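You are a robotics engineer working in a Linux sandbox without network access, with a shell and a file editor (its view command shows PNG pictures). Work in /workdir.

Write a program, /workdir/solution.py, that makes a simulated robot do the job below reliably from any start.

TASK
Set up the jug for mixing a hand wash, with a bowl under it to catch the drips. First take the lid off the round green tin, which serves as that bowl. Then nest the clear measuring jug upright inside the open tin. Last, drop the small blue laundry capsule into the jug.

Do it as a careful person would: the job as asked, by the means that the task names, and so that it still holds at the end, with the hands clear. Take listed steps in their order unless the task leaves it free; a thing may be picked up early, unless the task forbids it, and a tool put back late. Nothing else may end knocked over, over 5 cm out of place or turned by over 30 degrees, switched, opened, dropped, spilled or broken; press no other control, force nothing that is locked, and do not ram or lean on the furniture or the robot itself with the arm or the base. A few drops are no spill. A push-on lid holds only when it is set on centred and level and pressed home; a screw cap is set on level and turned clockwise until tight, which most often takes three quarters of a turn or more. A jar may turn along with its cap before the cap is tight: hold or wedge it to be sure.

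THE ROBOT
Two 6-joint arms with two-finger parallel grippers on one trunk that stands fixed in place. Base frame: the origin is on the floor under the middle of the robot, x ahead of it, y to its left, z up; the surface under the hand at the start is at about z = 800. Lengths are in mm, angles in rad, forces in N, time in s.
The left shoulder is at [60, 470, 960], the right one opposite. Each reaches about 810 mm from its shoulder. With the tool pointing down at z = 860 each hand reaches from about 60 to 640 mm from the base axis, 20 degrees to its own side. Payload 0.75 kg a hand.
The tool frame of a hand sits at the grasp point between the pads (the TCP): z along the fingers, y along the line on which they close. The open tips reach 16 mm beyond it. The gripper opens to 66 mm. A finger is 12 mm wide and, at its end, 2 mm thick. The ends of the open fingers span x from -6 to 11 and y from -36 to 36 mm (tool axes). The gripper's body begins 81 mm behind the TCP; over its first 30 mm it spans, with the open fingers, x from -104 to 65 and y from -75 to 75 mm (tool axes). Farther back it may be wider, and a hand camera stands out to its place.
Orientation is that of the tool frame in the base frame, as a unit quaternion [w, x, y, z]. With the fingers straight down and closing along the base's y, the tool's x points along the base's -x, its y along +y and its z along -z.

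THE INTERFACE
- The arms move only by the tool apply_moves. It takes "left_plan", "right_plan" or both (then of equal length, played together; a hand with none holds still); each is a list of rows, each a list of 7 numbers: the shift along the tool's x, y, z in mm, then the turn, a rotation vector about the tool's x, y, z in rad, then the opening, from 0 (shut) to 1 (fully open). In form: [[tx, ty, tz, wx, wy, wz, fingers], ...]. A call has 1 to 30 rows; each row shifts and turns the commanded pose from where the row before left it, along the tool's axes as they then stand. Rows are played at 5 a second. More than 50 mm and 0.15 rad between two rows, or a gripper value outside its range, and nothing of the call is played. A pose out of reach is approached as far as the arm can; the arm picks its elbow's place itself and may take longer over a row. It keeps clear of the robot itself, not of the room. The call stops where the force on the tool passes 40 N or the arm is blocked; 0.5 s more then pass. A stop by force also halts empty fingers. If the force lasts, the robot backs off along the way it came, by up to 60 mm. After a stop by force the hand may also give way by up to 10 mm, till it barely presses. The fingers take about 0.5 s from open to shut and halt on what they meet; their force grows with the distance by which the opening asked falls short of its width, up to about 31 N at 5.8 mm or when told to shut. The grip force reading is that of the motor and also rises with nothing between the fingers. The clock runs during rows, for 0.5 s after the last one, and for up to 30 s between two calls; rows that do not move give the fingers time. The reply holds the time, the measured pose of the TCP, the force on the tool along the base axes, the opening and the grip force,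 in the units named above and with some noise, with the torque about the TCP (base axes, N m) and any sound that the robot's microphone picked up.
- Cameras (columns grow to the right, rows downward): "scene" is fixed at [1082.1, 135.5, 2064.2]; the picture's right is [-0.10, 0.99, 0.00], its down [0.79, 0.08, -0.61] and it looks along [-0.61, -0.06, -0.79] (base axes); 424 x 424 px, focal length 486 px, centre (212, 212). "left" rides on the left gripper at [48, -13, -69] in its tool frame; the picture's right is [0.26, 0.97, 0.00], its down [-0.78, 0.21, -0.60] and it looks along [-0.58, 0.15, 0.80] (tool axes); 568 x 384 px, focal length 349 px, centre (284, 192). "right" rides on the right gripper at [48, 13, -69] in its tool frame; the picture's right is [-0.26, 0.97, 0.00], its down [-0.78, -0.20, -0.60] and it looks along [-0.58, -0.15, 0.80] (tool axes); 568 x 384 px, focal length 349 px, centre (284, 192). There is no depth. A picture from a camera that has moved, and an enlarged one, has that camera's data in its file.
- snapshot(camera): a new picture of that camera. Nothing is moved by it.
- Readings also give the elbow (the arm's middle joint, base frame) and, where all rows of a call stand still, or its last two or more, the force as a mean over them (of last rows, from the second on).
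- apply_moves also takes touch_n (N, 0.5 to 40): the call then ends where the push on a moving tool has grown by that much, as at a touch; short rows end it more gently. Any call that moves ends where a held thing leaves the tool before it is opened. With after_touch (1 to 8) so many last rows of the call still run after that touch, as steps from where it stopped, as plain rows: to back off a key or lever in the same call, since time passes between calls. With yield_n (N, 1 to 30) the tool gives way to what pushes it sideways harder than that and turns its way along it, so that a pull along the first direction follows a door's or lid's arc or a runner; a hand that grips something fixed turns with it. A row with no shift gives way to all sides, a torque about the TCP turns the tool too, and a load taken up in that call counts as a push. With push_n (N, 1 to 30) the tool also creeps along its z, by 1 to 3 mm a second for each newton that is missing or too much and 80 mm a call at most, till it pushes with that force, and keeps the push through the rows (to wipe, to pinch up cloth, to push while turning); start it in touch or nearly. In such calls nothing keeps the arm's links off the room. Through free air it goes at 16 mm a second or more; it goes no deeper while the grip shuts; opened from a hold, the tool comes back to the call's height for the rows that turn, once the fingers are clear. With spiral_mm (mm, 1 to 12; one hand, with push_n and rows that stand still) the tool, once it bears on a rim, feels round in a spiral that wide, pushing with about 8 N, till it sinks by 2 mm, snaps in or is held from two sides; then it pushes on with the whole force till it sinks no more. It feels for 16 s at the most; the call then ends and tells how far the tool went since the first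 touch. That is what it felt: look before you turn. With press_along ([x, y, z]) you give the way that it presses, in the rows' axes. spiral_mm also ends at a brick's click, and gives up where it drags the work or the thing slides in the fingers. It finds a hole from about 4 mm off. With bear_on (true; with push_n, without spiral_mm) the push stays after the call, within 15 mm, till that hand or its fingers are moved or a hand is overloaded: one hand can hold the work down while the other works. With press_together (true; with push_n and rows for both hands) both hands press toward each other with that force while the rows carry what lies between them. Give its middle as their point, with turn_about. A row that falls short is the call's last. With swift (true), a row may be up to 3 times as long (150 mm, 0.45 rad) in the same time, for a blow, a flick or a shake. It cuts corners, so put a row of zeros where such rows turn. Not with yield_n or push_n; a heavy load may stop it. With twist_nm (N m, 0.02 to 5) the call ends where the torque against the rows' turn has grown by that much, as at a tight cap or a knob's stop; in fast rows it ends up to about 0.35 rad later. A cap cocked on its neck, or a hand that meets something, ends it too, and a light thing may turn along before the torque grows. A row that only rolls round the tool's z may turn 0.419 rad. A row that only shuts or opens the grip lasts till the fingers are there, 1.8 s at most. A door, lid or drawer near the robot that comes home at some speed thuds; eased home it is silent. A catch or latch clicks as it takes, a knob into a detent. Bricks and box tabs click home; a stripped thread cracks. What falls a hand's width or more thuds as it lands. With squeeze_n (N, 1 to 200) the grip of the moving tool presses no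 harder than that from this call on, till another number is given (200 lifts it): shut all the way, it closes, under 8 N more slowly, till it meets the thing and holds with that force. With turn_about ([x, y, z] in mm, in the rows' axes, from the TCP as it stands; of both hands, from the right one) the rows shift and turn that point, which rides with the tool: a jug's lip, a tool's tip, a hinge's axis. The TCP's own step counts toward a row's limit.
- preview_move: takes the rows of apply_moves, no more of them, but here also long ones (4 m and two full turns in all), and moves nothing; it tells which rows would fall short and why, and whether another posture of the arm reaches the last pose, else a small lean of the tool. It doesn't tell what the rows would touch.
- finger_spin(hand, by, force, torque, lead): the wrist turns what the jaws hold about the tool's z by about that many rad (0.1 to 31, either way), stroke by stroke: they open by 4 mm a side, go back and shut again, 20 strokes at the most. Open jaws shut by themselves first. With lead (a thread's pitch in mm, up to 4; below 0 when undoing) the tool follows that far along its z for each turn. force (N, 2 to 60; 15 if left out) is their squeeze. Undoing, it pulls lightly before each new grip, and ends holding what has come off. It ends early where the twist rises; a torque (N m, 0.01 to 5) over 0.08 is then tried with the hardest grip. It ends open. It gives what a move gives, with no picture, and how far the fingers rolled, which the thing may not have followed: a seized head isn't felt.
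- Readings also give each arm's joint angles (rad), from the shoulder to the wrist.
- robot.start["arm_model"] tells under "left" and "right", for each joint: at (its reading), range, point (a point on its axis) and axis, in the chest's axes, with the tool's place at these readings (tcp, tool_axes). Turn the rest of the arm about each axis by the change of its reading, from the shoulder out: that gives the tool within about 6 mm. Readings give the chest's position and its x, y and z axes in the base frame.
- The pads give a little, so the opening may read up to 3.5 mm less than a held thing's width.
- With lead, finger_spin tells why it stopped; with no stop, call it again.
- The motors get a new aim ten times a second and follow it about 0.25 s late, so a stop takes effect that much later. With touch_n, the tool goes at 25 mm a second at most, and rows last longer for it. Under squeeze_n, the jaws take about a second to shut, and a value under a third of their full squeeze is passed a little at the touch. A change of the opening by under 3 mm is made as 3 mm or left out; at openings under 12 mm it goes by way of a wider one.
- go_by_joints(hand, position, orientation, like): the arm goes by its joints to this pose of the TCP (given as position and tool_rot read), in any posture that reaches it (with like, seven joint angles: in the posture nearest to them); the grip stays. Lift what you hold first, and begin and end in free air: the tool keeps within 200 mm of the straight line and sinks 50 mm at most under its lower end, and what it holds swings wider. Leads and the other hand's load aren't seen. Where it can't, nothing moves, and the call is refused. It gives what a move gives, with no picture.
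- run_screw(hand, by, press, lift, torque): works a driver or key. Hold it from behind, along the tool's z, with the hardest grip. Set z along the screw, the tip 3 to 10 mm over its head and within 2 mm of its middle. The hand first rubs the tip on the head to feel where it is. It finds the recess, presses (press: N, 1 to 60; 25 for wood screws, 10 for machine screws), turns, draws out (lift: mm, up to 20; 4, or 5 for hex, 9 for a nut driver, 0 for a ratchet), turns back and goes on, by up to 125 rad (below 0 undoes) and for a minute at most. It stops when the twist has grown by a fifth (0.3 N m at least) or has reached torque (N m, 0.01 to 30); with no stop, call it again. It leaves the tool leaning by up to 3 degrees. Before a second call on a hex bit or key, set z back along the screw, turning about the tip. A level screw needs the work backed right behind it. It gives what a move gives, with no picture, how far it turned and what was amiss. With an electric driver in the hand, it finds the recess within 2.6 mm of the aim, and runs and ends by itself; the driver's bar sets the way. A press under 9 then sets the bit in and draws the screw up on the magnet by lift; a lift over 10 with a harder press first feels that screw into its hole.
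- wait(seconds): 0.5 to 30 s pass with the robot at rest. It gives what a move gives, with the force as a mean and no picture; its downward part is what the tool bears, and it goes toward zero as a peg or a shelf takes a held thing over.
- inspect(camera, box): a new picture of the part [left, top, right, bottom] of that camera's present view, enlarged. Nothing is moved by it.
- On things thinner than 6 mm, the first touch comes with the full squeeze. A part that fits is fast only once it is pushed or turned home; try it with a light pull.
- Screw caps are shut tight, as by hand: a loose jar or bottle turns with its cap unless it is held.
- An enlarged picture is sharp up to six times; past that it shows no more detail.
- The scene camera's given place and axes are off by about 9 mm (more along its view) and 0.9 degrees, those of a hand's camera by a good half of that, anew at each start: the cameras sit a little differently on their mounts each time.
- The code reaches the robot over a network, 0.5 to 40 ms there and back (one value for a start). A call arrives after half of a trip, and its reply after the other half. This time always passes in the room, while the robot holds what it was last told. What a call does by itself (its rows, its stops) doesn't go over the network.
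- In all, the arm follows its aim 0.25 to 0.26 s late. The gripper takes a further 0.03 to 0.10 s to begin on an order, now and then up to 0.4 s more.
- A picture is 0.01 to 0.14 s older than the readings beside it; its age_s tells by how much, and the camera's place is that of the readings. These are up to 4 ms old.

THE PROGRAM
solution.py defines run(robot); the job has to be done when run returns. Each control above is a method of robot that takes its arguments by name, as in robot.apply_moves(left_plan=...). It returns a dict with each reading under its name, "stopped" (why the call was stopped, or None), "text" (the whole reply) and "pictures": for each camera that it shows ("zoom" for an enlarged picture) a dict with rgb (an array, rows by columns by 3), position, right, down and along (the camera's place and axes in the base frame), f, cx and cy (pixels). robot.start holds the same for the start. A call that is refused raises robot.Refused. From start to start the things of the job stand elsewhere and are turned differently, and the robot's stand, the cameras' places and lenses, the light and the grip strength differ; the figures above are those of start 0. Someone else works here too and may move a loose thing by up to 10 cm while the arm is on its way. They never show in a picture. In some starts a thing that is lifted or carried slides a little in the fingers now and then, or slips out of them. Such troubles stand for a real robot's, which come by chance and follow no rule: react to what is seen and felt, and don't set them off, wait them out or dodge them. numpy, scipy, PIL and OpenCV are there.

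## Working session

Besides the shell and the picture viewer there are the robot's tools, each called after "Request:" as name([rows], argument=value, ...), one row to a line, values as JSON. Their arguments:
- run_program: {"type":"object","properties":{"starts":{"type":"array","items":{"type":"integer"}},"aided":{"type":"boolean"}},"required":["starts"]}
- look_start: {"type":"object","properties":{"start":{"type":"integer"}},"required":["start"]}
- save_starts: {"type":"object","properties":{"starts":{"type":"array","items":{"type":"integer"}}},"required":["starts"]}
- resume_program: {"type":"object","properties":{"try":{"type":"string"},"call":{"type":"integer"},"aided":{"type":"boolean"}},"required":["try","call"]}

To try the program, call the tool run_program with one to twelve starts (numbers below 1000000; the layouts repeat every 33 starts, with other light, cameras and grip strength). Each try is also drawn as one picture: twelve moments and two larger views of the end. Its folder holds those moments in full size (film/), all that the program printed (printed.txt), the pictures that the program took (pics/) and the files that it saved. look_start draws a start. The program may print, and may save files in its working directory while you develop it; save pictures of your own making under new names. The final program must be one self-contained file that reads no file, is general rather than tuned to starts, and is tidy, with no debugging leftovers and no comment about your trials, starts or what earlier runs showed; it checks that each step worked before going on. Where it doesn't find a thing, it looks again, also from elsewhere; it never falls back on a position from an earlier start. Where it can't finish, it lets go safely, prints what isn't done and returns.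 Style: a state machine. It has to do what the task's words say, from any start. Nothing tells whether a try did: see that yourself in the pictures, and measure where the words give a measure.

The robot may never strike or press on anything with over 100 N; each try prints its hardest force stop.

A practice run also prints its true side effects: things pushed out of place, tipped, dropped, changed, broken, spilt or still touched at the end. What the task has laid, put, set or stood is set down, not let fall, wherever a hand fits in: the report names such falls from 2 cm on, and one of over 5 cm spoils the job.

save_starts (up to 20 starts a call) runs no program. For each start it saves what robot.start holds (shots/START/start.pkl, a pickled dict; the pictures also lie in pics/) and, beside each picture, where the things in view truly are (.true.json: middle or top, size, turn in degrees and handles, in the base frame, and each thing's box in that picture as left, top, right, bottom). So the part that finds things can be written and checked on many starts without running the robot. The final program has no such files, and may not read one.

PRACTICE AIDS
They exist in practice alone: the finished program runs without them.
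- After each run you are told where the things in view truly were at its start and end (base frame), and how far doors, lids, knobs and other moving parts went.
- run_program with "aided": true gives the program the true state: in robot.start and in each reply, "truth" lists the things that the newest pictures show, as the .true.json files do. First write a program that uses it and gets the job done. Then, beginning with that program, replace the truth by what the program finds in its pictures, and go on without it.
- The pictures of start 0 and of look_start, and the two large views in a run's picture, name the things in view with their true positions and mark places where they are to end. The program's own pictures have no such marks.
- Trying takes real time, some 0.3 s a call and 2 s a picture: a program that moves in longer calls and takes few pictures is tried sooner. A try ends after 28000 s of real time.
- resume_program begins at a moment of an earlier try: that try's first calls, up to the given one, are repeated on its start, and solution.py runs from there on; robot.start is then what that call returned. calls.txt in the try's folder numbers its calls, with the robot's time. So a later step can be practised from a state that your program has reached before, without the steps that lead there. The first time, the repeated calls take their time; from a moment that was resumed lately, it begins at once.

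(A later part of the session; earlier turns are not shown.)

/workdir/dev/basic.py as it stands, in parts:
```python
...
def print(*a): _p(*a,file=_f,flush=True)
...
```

Request:
run_program(starts=[200,201,202,203,204,205,206,207,208,209,210,211], aided=false)

```text
start 200: the program ran to its end; ended at 246 s after 145 calls; force stops 0; side effects: none; picture: runs/021_start200/film.png
truly, at the start (base frame, mm): mending tin middle [370.0, -174.0, 830.0], turned -90.0 degrees; measuring jug middle [307.0, 17.0, 872.0], turned 6.0 degrees; laundry capsule middle [474.0, 30.0, 809.0], turned 61.0 degrees; lid middle [370.0, -174.0, 863.0], turned -90.0 degrees; thread spool middle [470.0, 226.0, 821.0], turned -90.0 degrees
truly, at the end (base frame, mm): mending tin middle [371.0, -174.0, 830.0], turned -90.0 degrees; measuring jug middle [389.0, -171.0, 876.0], turned -1.0 degrees; laundry capsule middle [390.0, -162.0, 829.0], turned -5.0 degrees; lid middle [401.0, -372.0, 817.0], turned -83.0 degrees; lint roller middle [310.0, -750.0, 826.0], turned -78.0 degrees; ruler middle [410.0, -750.0, 801.0], turned -94.0 degrees
DROP_CAPSULE: the right arm stopped: stopped in row 6 (right hand): the held thing left the tool; the commanded pose is now the measured one

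start 201: the program ran to its end; ended at 258 s after 139 calls; force stops 0; side effects: none; picture: runs/021_start201/film.png
truly, at the start (base frame, mm): mending tin middle [370.0, -147.0, 830.0], turned -90.0 degrees; measuring jug middle [337.0, 138.0, 872.0], turned 44.0 degrees; laundry capsule middle [502.0, -40.0, 809.0], turned 159.0 degrees; lid middle [370.0, -147.0, 863.0], turned -90.0 degrees; thread spool middle [470.0, 253.0, 821.0], turned -90.0 degrees
truly, at the end (base frame, mm): mending tin middle [370.0, -147.0, 830.0], turned -90.0 degrees; measuring jug middle [384.0, -158.0, 876.0], turned -44.0 degrees; laundry capsule middle [359.0, -145.0, 817.0], turned 62.0 degrees; lid middle [397.0, -343.0, 817.0], turned -96.0 degrees

start 202: the program ran to its end; ended at 245 s after 132 calls; force stops 0; side effects: none; picture: runs/021_start202/film.png
truly, at the start (base frame, mm): mending tin middle [320.0, -86.0, 830.0], turned -90.0 degrees; measuring jug middle [301.0, 183.0, 872.0], turned 85.0 degrees; laundry capsule middle [432.0, 130.0, 809.0], turned -162.0 degrees; lid middle [320.0, -86.0, 863.0], turned -90.0 degrees; thread spool middle [420.0, 314.0, 821.0], turned -90.0 degrees
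truly, at the end (base frame, mm): mending tin middle [319.0, -87.0, 830.0], turned -90.0 degrees; measuring jug middle [313.0, -73.0, 876.0], turned 105.0 degrees; laundry capsule middle [320.0, -99.0, 829.0], turned 160.0 degrees; lid middle [360.0, -280.0, 817.0], turned -95.0 degrees; dial middle [520.0, -690.0, 848.0], turned to 0.0 degrees (shut 0.0, open 355.0); chevron reflector middle [504.0, -380.0, 800.0], its own corners [[477.0, -342.0, 800.0], [477.0, -418.0, 800.0], [540.0, -380.0, 800.0], [540.0, -380.0, 800.0]], 100% lying open; lint roller middle [260.0, -750.0, 826.0], turned -78.0 degrees; pencil middle [420.0, -730.0, 804.0], turned -81.0 degrees; ruler middle [360.0, -750.0, 801.0], turned -94.0 degrees
truly, parts that move: dial turns from 0 (shut) to 355 (open) degrees: 0 at the start, 0 to 0 on the way, 0 at the end

start 203: the program ran to its end; ended at 226 s after 125 calls; force stops 0; side effects: none; picture: runs/021_start203/film.png
truly, at the start (base frame, mm): mending tin middle [370.0, 41.0, 830.0], turned -90.0 degrees; measuring jug middle [313.0, 424.0, 872.0], turned -177.0 degrees; laundry capsule middle [440.0, 161.0, 809.0], turned 46.0 degrees; lint roller middle [310.0, -700.0, 826.0], turned -78.0 degrees; ruler middle [410.0, -700.0, 801.0], turned -94.0 degrees; thread spool middle [470.0, 441.0, 821.0], turned -90.0 degrees; pencil middle [470.0, -680.0, 804.0], turned -81.0 degrees; dial middle [570.0, -640.0, 848.0], turned to 0.0 degrees (shut 0.0, open 355.0)
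truly, at the end (base frame, mm): mending tin middle [370.0, 41.0, 830.0], turned -90.0 degrees; measuring jug middle [358.0, 33.0, 876.0], turned -154.0 degrees; laundry capsule middle [366.0, 58.0, 817.0], turned 80.0 degrees; thread spool middle [470.0, 441.0, 821.0], turned -90.0 degrees; lint roller middle [310.0, -700.0, 826.0], turned -78.0 degrees; ruler middle [410.0, -700.0, 801.0], turned -94.0 degrees; pencil middle [470.0, -680.0, 804.0], turned -81.0 degrees; dial middle [570.0, -640.0, 848.0], turned to 0.0 degrees (shut 0.0, open 355.0)
truly, parts that move: dial turns from 0 (shut) to 355 (open) degrees: 0 at the start, 0 to 0 on the way, 0 at the end

start 204: the program ran to its end; ended at 285 s after 158 calls; force stops 0; side effects: none; picture: runs/021_start204/film.png
truly, at the start (base frame, mm): mending tin middle [320.0, -167.0, 830.0], turned -90.0 degrees; measuring jug middle [264.0, 116.0, 872.0], turned 122.0 degrees; laundry capsule middle [437.0, 10.0, 809.0], turned -23.0 degrees; lid middle [320.0, -167.0, 863.0], turned -90.0 degrees; thread spool middle [420.0, 233.0, 821.0], turned -90.0 degrees
truly, at the end (base frame, mm): mending tin middle [321.0, -167.0, 830.0], turned -90.0 degrees; measuring jug middle [312.0, -150.0, 876.0], turned 123.0 degrees; laundry capsule middle [319.0, -172.0, 817.0], turned -91.0 degrees; lid middle [372.0, -360.0, 817.0], turned -87.0 degrees; dial middle [520.0, -690.0, 848.0], turned to 0.0 degrees (shut 0.0, open 355.0); lint roller middle [260.0, -750.0, 826.0], turned -78.0 degrees; ruler middle [360.0, -750.0, 801.0], turned -94.0 degrees; pencil middle [420.0, -730.0, 804.0], turned -81.0 degrees; chevron reflector middle [504.0, -380.0, 800.0], its own corners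 [[477.0, -342.0, 800.0], [477.0, -418.0, 800.0], [540.0, -380.0, 800.0], [540.0, -380.0, 800.0]], 100% lying open; thread spool middle [420.0, 233.0, 821.0], turned -90.0 degrees
truly, parts that move: dial turns from 0 (shut) to 355 (open) degrees: 0 at the start, 0 to 0 on the way, 0 at the end
NEST_JUG: the right arm stopped: stopped in row 10 (right hand): the held thing left the tool; the commanded pose is now the measured one

start 205: the program ran to its end; ended at 280 s after 148 calls; force stops 0; side effects: none; picture: runs/021_start205/film.png
truly, at the start (base frame, mm): mending tin middle [320.0, -9.0, 830.0], turned -90.0 degrees; measuring jug middle [391.0, 250.0, 872.0], turned -167.0 degrees; laundry capsule middle [437.0, -31.0, 809.0], turned 49.0 degrees; lid middle [320.0, -9.0, 863.0], turned -90.0 degrees; thread spool middle [420.0, 391.0, 821.0], turned -90.0 degrees; chevron reflector middle [504.0, -380.0, 800.0], its own corners [[477.0, -342.0, 800.0], [477.0, -418.0, 800.0], [540.0, -380.0, 800.0], [540.0, -380.0, 800.0]], 100% lying open; dial middle [520.0, -690.0, 848.0], turned to 0.0 degrees (shut 0.0, open 355.0)
truly, at the end (base frame, mm): mending tin middle [319.0, -9.0, 830.0], turned -91.0 degrees; measuring jug middle [302.0, -12.0, 876.0], turned -178.0 degrees; laundry capsule middle [287.0, -19.0, 826.0], turned -69.0 degrees; thread spool middle [420.0, 391.0, 821.0], turned -90.0 degrees; reflector strip middle [520.0, 510.0, 800.0], its own corners [[513.0, 581.0, 800.0], [503.0, 441.0, 800.0], [527.0, 439.0, 800.0], [537.0, 579.0, 800.0]], 100% lying open; dial middle [520.0, -690.0, 848.0], turned to 0.0 degrees (shut 0.0, open 355.0); chevron reflector middle [504.0, -380.0, 800.0], its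 own corners [[477.0, -342.0, 800.0], [477.0, -418.0, 800.0], [540.0, -380.0, 800.0], [540.0, -380.0, 800.0]], 100% lying open; lint roller middle [260.0, -750.0, 826.0], turned -78.0 degrees; pencil middle [420.0, -730.0, 804.0], turned -81.0 degrees; ruler middle [360.0, -750.0, 801.0], turned -94.0 degrees
truly, parts that move: dial turns from 0 (shut) to 355 (open) degrees: 0 at the start, 0 to 0 on the way, 0 at the end
NEST_JUG: the jug is no longer where it was

start 206: the program ran to its end; ended at 241 s after 135 calls; force stops 0; side effects: none; picture: runs/021_start206/film.png
truly, at the start (base frame, mm): mending tin middle [370.0, -299.0, 830.0], turned -90.0 degrees; measuring jug middle [352.0, -126.0, 872.0], turned -1.0 degrees; laundry capsule middle [499.0, -115.0, 809.0], turned -87.0 degrees; lid middle [370.0, -299.0, 863.0], turned -90.0 degrees; chevron reflector middle [554.0, -430.0, 800.0], its own corners [[527.0, -392.0, 800.0], [527.0, -468.0, 800.0], [590.0, -430.0, 800.0], [590.0, -430.0, 800.0]], 100% lying open; reflector strip middle [570.0, 460.0, 800.0], its own corners [[563.0, 531.0, 800.0], [553.0, 391.0, 800.0], [578.0, 389.0, 800.0], [588.0, 529.0, 800.0]], 100% lying open
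truly, at the end (base frame, mm): mending tin middle [370.0, -299.0, 830.0], turned -90.0 degrees; measuring jug middle [390.0, -296.0, 876.0], turned -1.0 degrees; laundry capsule middle [386.0, -304.0, 817.0], turned 30.0 degrees; lid middle [472.0, -580.0, 818.0], turned -82.0 degrees; pressing cloth middle [463.0, 699.0, 801.0], its own corners [[296.0, 816.0, 801.0], [300.0, 592.0, 801.0], [620.0, 591.0, 801.0], [616.0, 815.0, 801.0]], 100% lying open
truly, parts that move: dial turns from 0 (shut) to 355 (open) degrees: 0 at the start, 0 to 0 on the way, 0 at the end
NEST_JUG: the jug is no longer where it was

start 207: the program ran to its end; ended at 308 s after 170 calls; force stops 0; side effects: none; picture: runs/021_start207/film.png
truly, at the start (base frame, mm): mending tin middle [370.0, 13.0, 830.0], turned -90.0 degrees; measuring jug middle [441.0, 264.0, 872.0], turned 120.0 degrees; laundry capsule middle [492.0, -10.0, 809.0], turned 72.0 degrees; lid middle [370.0, 13.0, 863.0], turned -90.0 degrees; thread spool middle [470.0, 413.0, 821.0], turned -90.0 degrees
truly, at the end (base frame, mm): mending tin middle [369.0, 13.0, 830.0], turned -90.0 degrees; measuring jug middle [368.0, 30.0, 876.0], turned 95.0 degrees; laundry capsule middle [370.0, 29.0, 826.0], turned 96.0 degrees; lint roller middle [310.0, -750.0, 826.0], turned -78.0 degrees; ruler middle [410.0, -750.0, 801.0], turned -94.0 degrees

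start 208: the program ran to its end; ended at 232 s after 130 calls; force stops 0; side effects: none; picture: runs/021_start208/film.png
truly, at the start (base frame, mm): mending tin middle [320.0, -187.0, 830.0], turned -90.0 degrees; measuring jug middle [359.0, 63.0, 872.0], turned -154.0 degrees; laundry capsule middle [465.0, -173.0, 809.0], turned 138.0 degrees; lid middle [320.0, -187.0, 863.0], turned -90.0 degrees; thread spool middle [420.0, 213.0, 821.0], turned -90.0 degrees; chevron reflector middle [504.0, -380.0, 800.0], its own corners [[477.0, -342.0, 800.0], [477.0, -418.0, 800.0], [540.0, -380.0, 800.0], [540.0, -380.0, 800.0]], 100% lying open
truly, at the end (base frame, mm): mending tin middle [320.0, -188.0, 830.0], turned -90.0 degrees; measuring jug middle [304.0, -189.0, 876.0], turned -168.0 degrees; laundry capsule middle [334.0, -192.0, 826.0], turned -142.0 degrees; lid middle [344.0, -381.0, 817.0], turned -85.0 degrees; dial middle [520.0, -690.0, 848.0], turned to 0.0 degrees (shut 0.0, open 355.0); chevron reflector middle [504.0, -380.0, 800.0], its own corners [[477.0, -342.0, 800.0], [477.0, -418.0, 800.0], [540.0, -380.0, 800.0], [540.0, -380.0, 800.0]], 100% lying open; lint roller middle [260.0, -750.0, 826.0], turned -78.0 degrees; pencil middle [420.0, -730.0, 804.0], turned -81.0 degrees; ruler middle [360.0, -750.0, 801.0], turned -94.0 degrees
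truly, parts that move: dial turns from 0 (shut) to 355 (open) degrees: 0 at the start, 0 to 0 on the way, 0 at the end

start 209: the program ran to its end; ended at 230 s after 130 calls; force stops 0; side effects: none; picture: runs/021_start209/film.png
truly, at the start (base frame, mm): mending tin middle [370.0, 35.0, 830.0], turned -90.0 degrees; measuring jug middle [303.0, 412.0, 872.0], turned 73.0 degrees; laundry capsule middle [379.0, 162.0, 809.0], turned 166.0 degrees; thread spool middle [470.0, 435.0, 821.0], turned -90.0 degrees; lint roller middle [310.0, -700.0, 826.0], turned -78.0 degrees; ruler middle [410.0, -700.0, 801.0], turned -94.0 degrees; pencil middle [470.0, -680.0, 804.0], turned -81.0 degrees; dial middle [570.0, -640.0, 848.0], turned to 0.0 degrees (shut 0.0, open 355.0)
truly, at the end (base frame, mm): mending tin middle [371.0, 34.0, 830.0], turned -90.0 degrees; measuring jug middle [387.0, 27.0, 876.0], turned -21.0 degrees; laundry capsule middle [385.0, 43.0, 826.0], turned 131.0 degrees; thread spool middle [470.0, 435.0, 821.0], turned -90.0 degrees; lint roller middle [310.0, -700.0, 826.0], turned -78.0 degrees; ruler middle [410.0, -700.0, 801.0], turned -94.0 degrees; pencil middle [470.0, -680.0, 804.0], turned -81.0 degrees; dial middle [570.0, -640.0, 848.0], turned to 0.0 degrees (shut 0.0, open 355.0)
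truly, parts that move: dial turns from 0 (shut) to 355 (open) degrees: 0 at the start, 0 to 0 on the way, 0 at the end; linen spray bottle trigger turns from 0 (shut) to 20 (open) degrees: -0 at the start, -0 to -0 on the way, -0 at the end

start 210: the program ran to its end; ended at 255 s after 136 calls; force stops 0; side effects: none; picture: runs/021_start210/film.png
truly, at the start (base frame, mm): mending tin middle [370.0, -83.0, 830.0], turned -90.0 degrees; measuring jug middle [356.0, 220.0, 872.0], turned -79.0 degrees; laundry capsule middle [514.0, 161.0, 809.0], turned 19.0 degrees; lid middle [370.0, -83.0, 863.0], turned -90.0 degrees; thread spool middle [470.0, 317.0, 821.0], turned -90.0 degrees
truly, at the end (base frame, mm): mending tin middle [370.0, -85.0, 830.0], turned -90.0 degrees; measuring jug middle [378.0, -96.0, 876.0], turned -66.0 degrees; laundry capsule middle [391.0, -78.0, 817.0], turned -64.0 degrees; lid middle [401.0, -279.0, 817.0], turned -94.0 degrees; lint roller middle [310.0, -750.0, 826.0], turned -78.0 degrees

start 211: the program ran to its end; ended at 253 s after 144 calls; force stops 0; side effects: none; picture: runs/021_start211/film.png
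truly, at the start (base frame, mm): mending tin middle [370.0, -276.0, 830.0], turned -90.0 degrees; measuring jug middle [326.0, 0.0, 872.0], turned 8.0 degrees; laundry capsule middle [525.0, -136.0, 809.0], turned -3.0 degrees; lid middle [370.0, -276.0, 863.0], turned -90.0 degrees; chevron reflector middle [554.0, -330.0, 800.0], its own corners [[527.0, -292.0, 800.0], [527.0, -368.0, 800.0], [590.0, -330.0, 800.0], [590.0, -330.0, 800.0]], 100% lying open
truly, at the end (base frame, mm): mending tin middle [370.0, -276.0, 830.0], turned -91.0 degrees; measuring jug middle [387.0, -285.0, 876.0], turned -29.0 degrees; laundry capsule middle [375.0, -258.0, 817.0], turned 16.0 degrees; lid middle [466.0, -457.0, 817.0], turned -86.0 degrees; lint roller middle [310.0, -700.0, 826.0], turned -78.0 degrees; ruler middle [410.0, -700.0, 801.0], turned -94.0 degrees; pencil middle [470.0, -680.0, 804.0], turned -81.0 degrees; dial middle [570.0, -640.0, 848.0], turned to 0.0 degrees (shut 0.0, open 355.0)
truly, parts that move: dial turns from 0 (shut) to 355 (open) degrees: 0 at the start, 0 to 0 on the way, 0 at the end
NEST_JUG: the jug is no longer where it was
```

View /workdir/runs/021_start206/film.png

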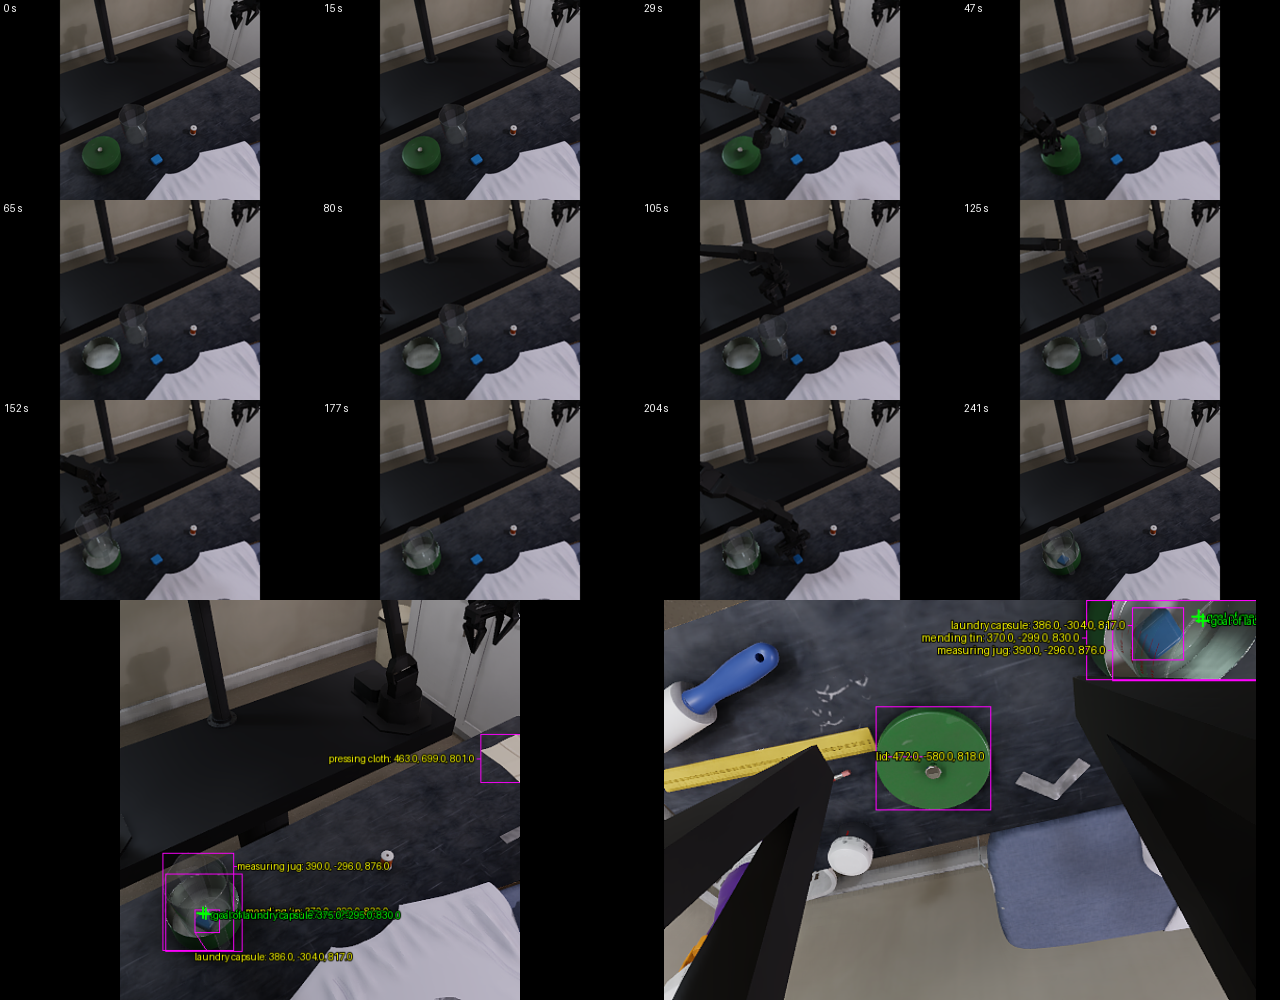

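```bash
cd /workdir && ls runs/021_start206 runs/021_start206/film && ls runs/021_start206/pics | wc -l && cat dev/mont.py | head -30
```

```text
runs/021_start206:
calls.txt
film
film.png
pics
printed.txt
solution.py

runs/021_start206/film:
00_0s.png
01_15s.png
02_29s.png
03_47s.png
04_65s.png
05_80s.png
06_105s.png
07_125s.png
08_152s.png
09_177s.png
10_204s.png
11_241s.png
98
import sys,glob,cv2,numpy as np,os
# usage: mont.py rundir cols width [ids...]
d=sys.argv[1];cols=int(sys.argv[2]);w=int(sys.argv[3]);ids=sys.argv[4:]
fs=sorted(glob.glob(d+'/pics/*.png'))
if ids: fs=[f for i in ids for f in fs if os.path.basename(f).startswith(i.zfill(3))]
else: fs=[f for f in fs if not os.path.basename(f).startswith('000')]
h=int(w*0.75);ims=[]
for f in fs:
    im=cv2.imread(f);k=min(w/im.shape[1],h/im.shape[0]);im=cv2.resize(im,None,fx=k,fy=k,interpolation=cv2.INTER_AREA)
    im=(255*(im/255.)**0.75).astype(np.uint8)
    t=np.zeros((h,w,3),np.uint8);t[:im.shape[0],:im.shape[1]]=im[:h,:w];cv2.putText(t,os.path.basename(f)[:-4],(3,14),0,0.5,(0,255,255),1);ims.append(t)
while len(ims)%cols: ims.append(ims[0]*0)
cv2.imwrite('/workdir/v/a.png',np.vstack([np.hstack(ims[i:i+cols]) for i in range(0,len(ims),cols)]))
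```

```bash
cd /workdir
cd dev && sed -i '/v.hide(outline/d' t_tipped.py && ls ../runs | grep -E '113|129' ; timeout 550 python3 t_tipped.py '020_start16[57]' '*start113'; cd .. && python3 - <<'E'
import cv2,glob,numpy as np
fs=sorted(glob.glob('/tmp/tip_16[57]*')+glob.glob('/tmp/tip_113*'))[:6];print(fs)
ims=[cv2.imread(f) for f in fs]
while len(ims)%2: ims.append(ims[0]*0)
cv2.imwrite('v/a.png',np.vstack([np.hstack(ims[i:i+2]) for i in range(0,len(ims),2)]))
E
```

```text
016_start113
016_start129
017_start113
018_start129
019_start129
165:29 0.56/0.76 [1. 1. 3.] tilt 44/43 h 3 2nd 0.40 17s
165:30 0.53/0.75 [10.  5.  8.] tilt 45/43 h 69 2nd 0.42 15s
167:30 0.37/0.87 [ -8. -37. -90.] tilt 71/0 h 31 2nd 0.33 16s
167:31 0.47/0.70 [-34. -26. -54.] tilt 42/0 h 161 2nd 0.40 15s
113:68 0.49/0.08 [ 64.  10. -12.] tilt 14/44 h 158 2nd 0.17 15s
113:69 0.18/0.13 [  17. -131.  -10.] tilt 60/44 h 44 2nd 0.08 15s
113:70 0.00/0.00 [  43. -186.  -23.] tilt 67/44 h 103 2nd 0.00 14s
113:71 0.34/0.28 [ 36.  39. -40.] tilt 91/44 h 73 2nd 0.17 15s
113:72 0.23/0.19 [ 33.  89. -22.] tilt 67/44 h 101 2nd 0.11 15s
113:73 0.39/0.04 [  5.  51. -37.] tilt 85/44 h 79 2nd 0.12 14s
113:74 0.33/0.48 [ 59.  -5. -29.] tilt 91/44 h 145 2nd 0.25 5s
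113:75 0.00/0.00 [22. 16.  0.] tilt 89/44 h 150 2nd 0.00 15s
113:76 0.00/0.00 [-104.  -50.  -11.] tilt 102/44 h 47 2nd 0.00 15s
113:77 0.00/0.00 [  5. -12.  -3.] tilt 34/44 h 22 2nd 0.00 14s
113:78 0.00/0.00 [-103.  -44.  -12.] tilt 101/44 h 48 2nd 0.00 14s
113:79 0.32/0.73 [ 40.   1. -31.] tilt 6/44 h 55 2nd 0.32 6s
113:80 0.00/0.00 [ 7. 14. 29.] tilt 43/44 h 10 2nd 0.00 14s
113:81 0.00/0.00 [-109.  -47.   -6.] tilt 100/44 h 47 2nd 0.00 14s
113:82 0.00/0.00 [  35. -179.   69.] tilt 38/44 h 140 2nd 0.00 14s
113:83 0.00/0.00 [-111.  -48.   -7.] tilt 100/44 h 47 2nd 0.00 14s
113:89 0.00/0.00 [  21. -184.   21.] tilt 68/44 h 68 2nd 0.00 14s
113:90 0.71/0.10 [-1.  7. 36.] tilt 59/44 h 20 2nd 0.24 15s
113:91 0.49/0.11 [  -3. -183.  -12.] tilt 54/44 h 50 2nd 0.09 15s
113:92 0.00/0.00 [  -8. -184.   -3.] tilt 59/44 h 6 2nd 0.00 14s
113:93 0.33/0.29 [ 38.  38. -42.] tilt 92/44 h 74 2nd 0.18 14s
113:94 0.22/0.26 [-39.  99. -36.] tilt 83/44 h 105 2nd 0.11 15s
113:95 0.33/0.20 [-39.  99. -36.] tilt 83/44 h 105 2nd 0.15 14s
113:96 0.00/0.00 [53. 65. -1.] tilt 32/44 h 143 2nd 0.00 14s
113:97 0.00/0.00 [-103.  -51.  -11.] tilt 102/44 h 47 2nd 0.00 14s
113:98 0.00/0.00 [28. -8. 14.] tilt 16/44 h 159 2nd 0.00 15s
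113:99 0.00/0.00 [-104.  -45.  -13.] tilt 102/44 h 48 2nd 0.00 14s
113:100 0.00/0.00 [13. -6.  1.] tilt 37/44 h 78 2nd 0.00 14s
113:101 0.00/0.00 [-109.  -48.   -7.] tilt 100/44 h 47 2nd 0.00 15s
113:102 0.00/0.00 [ 113. -117.  -27.] tilt 90/44 h 133 2nd 0.00 16s
113:103 0.00/0.00 [-111.  -48.   -7.] tilt 100/44 h 47 2nd 0.00 16s
113:109 0.00/0.00 [  -1. -176.  -41.] tilt 76/44 h 36 2nd 0.00 16s
113:110 0.35/0.42 [ 24.  18. -30.] tilt 86/44 h 104 2nd 0.21 16s
113:120 0.60/0.77 [ 0. -2.  5.] tilt 45/44 h 3 2nd 0.50 18s
['/tmp/tip_113_100.png', '/tmp/tip_113_101.png', '/tmp/tip_113_102.png', '/tmp/tip_113_103.png', '/tmp/tip_113_109.png', '/tmp/tip_113_110.png']
```

View /workdir/v/a.png

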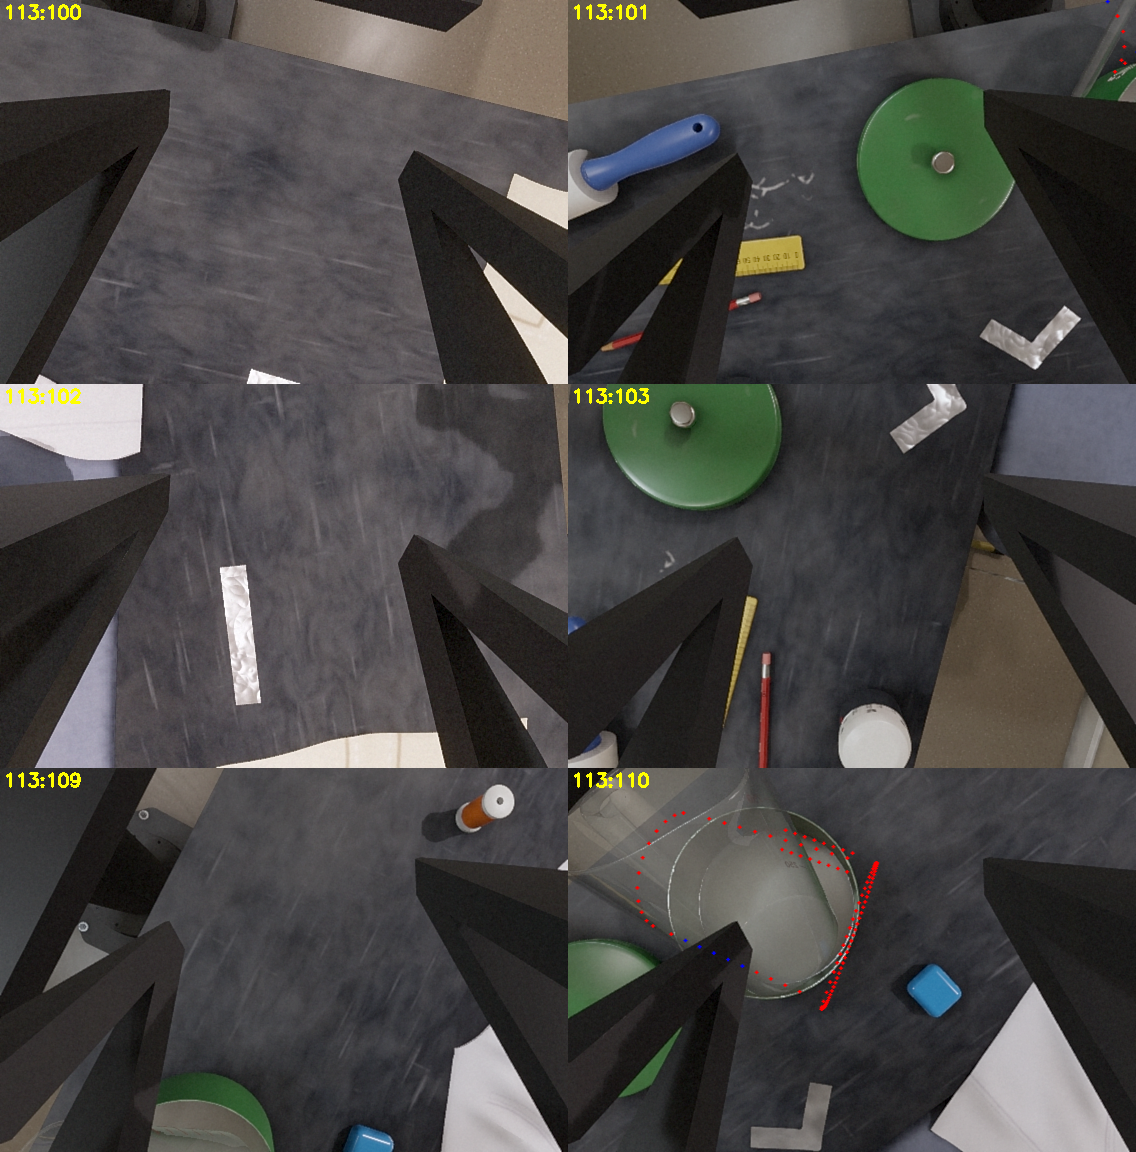

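```bash
cd /workdir && python3 - <<'E'
import cv2,glob,numpy as np
fs=['/tmp/tip_%s.png'%s for s in ('165_29','165_30','167_30','167_31')]
ims=[cv2.imread(f) for f in fs]
cv2.imwrite('v/a.png',np.vstack([np.hstack(ims[i:i+2]) for i in range(0,len(ims),2)]))
E
grep -hE "TRUTH|locate" runs/020_start16[57]/out.txt | tail -n 30 | grep -E "TRUTH|#(2[89]|3[01])" | cut -c1-330
```

```text
83  #28 locate jug0 NO 0.32/0.80 [ 359.3 -372.2  822.4] tilt 2.8 yaw 134 err [-6.1 -7.9 48.4] 1.3s
85  #29 locate jug0 NO 0.35/0.62 [ 449.1 -309.8  785.1] tilt 1.4 yaw -86 err [83.7 54.5 11.1] 1.5s
87  #30 locate jug0 NO 0.36/0.60 [ 445.4 -315.4  811. ] tilt 7.6 yaw -95 err [80.  48.9 37. ] 1.4s
87 TRUTH ['jug', 35, 1] {'name': 'measuring jug', 'centre': [353.0, -358.0, 896.0], 'size': [173.0, 120.0, 145.0], 'yaw': 153.0, 'tilt': 43, 'foot_top_z': [774.0, 1017.0], 'handles': [[288.0, -330.0, 935.0]]}
86  #29 locate jug0 NO 0.27/0.73 [480.6 -84.6 808.6] tilt 2.6 yaw 118 err [120.6  32.2 -51.4] 1.2s
88  #30 locate jug0 NONE 1.4s
90  #31 locate jug0 NO 0.41/0.57 [385.2 -33.3 815.7] tilt 1.8 yaw -6 err [ 25.2  83.5 -44.3] 1.5s
90 TRUTH ['jug', 50, 1] {'name': 'measuring jug', 'centre': [374.0, -118.0, 932.0], 'size': [173.0, 120.0, 145.0], 'yaw': -5.0, 'tilt': 0, 'foot_top_z': [860.0, 1005.0], 'handles': [[454.0, -125.0, 940.0]]}
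```

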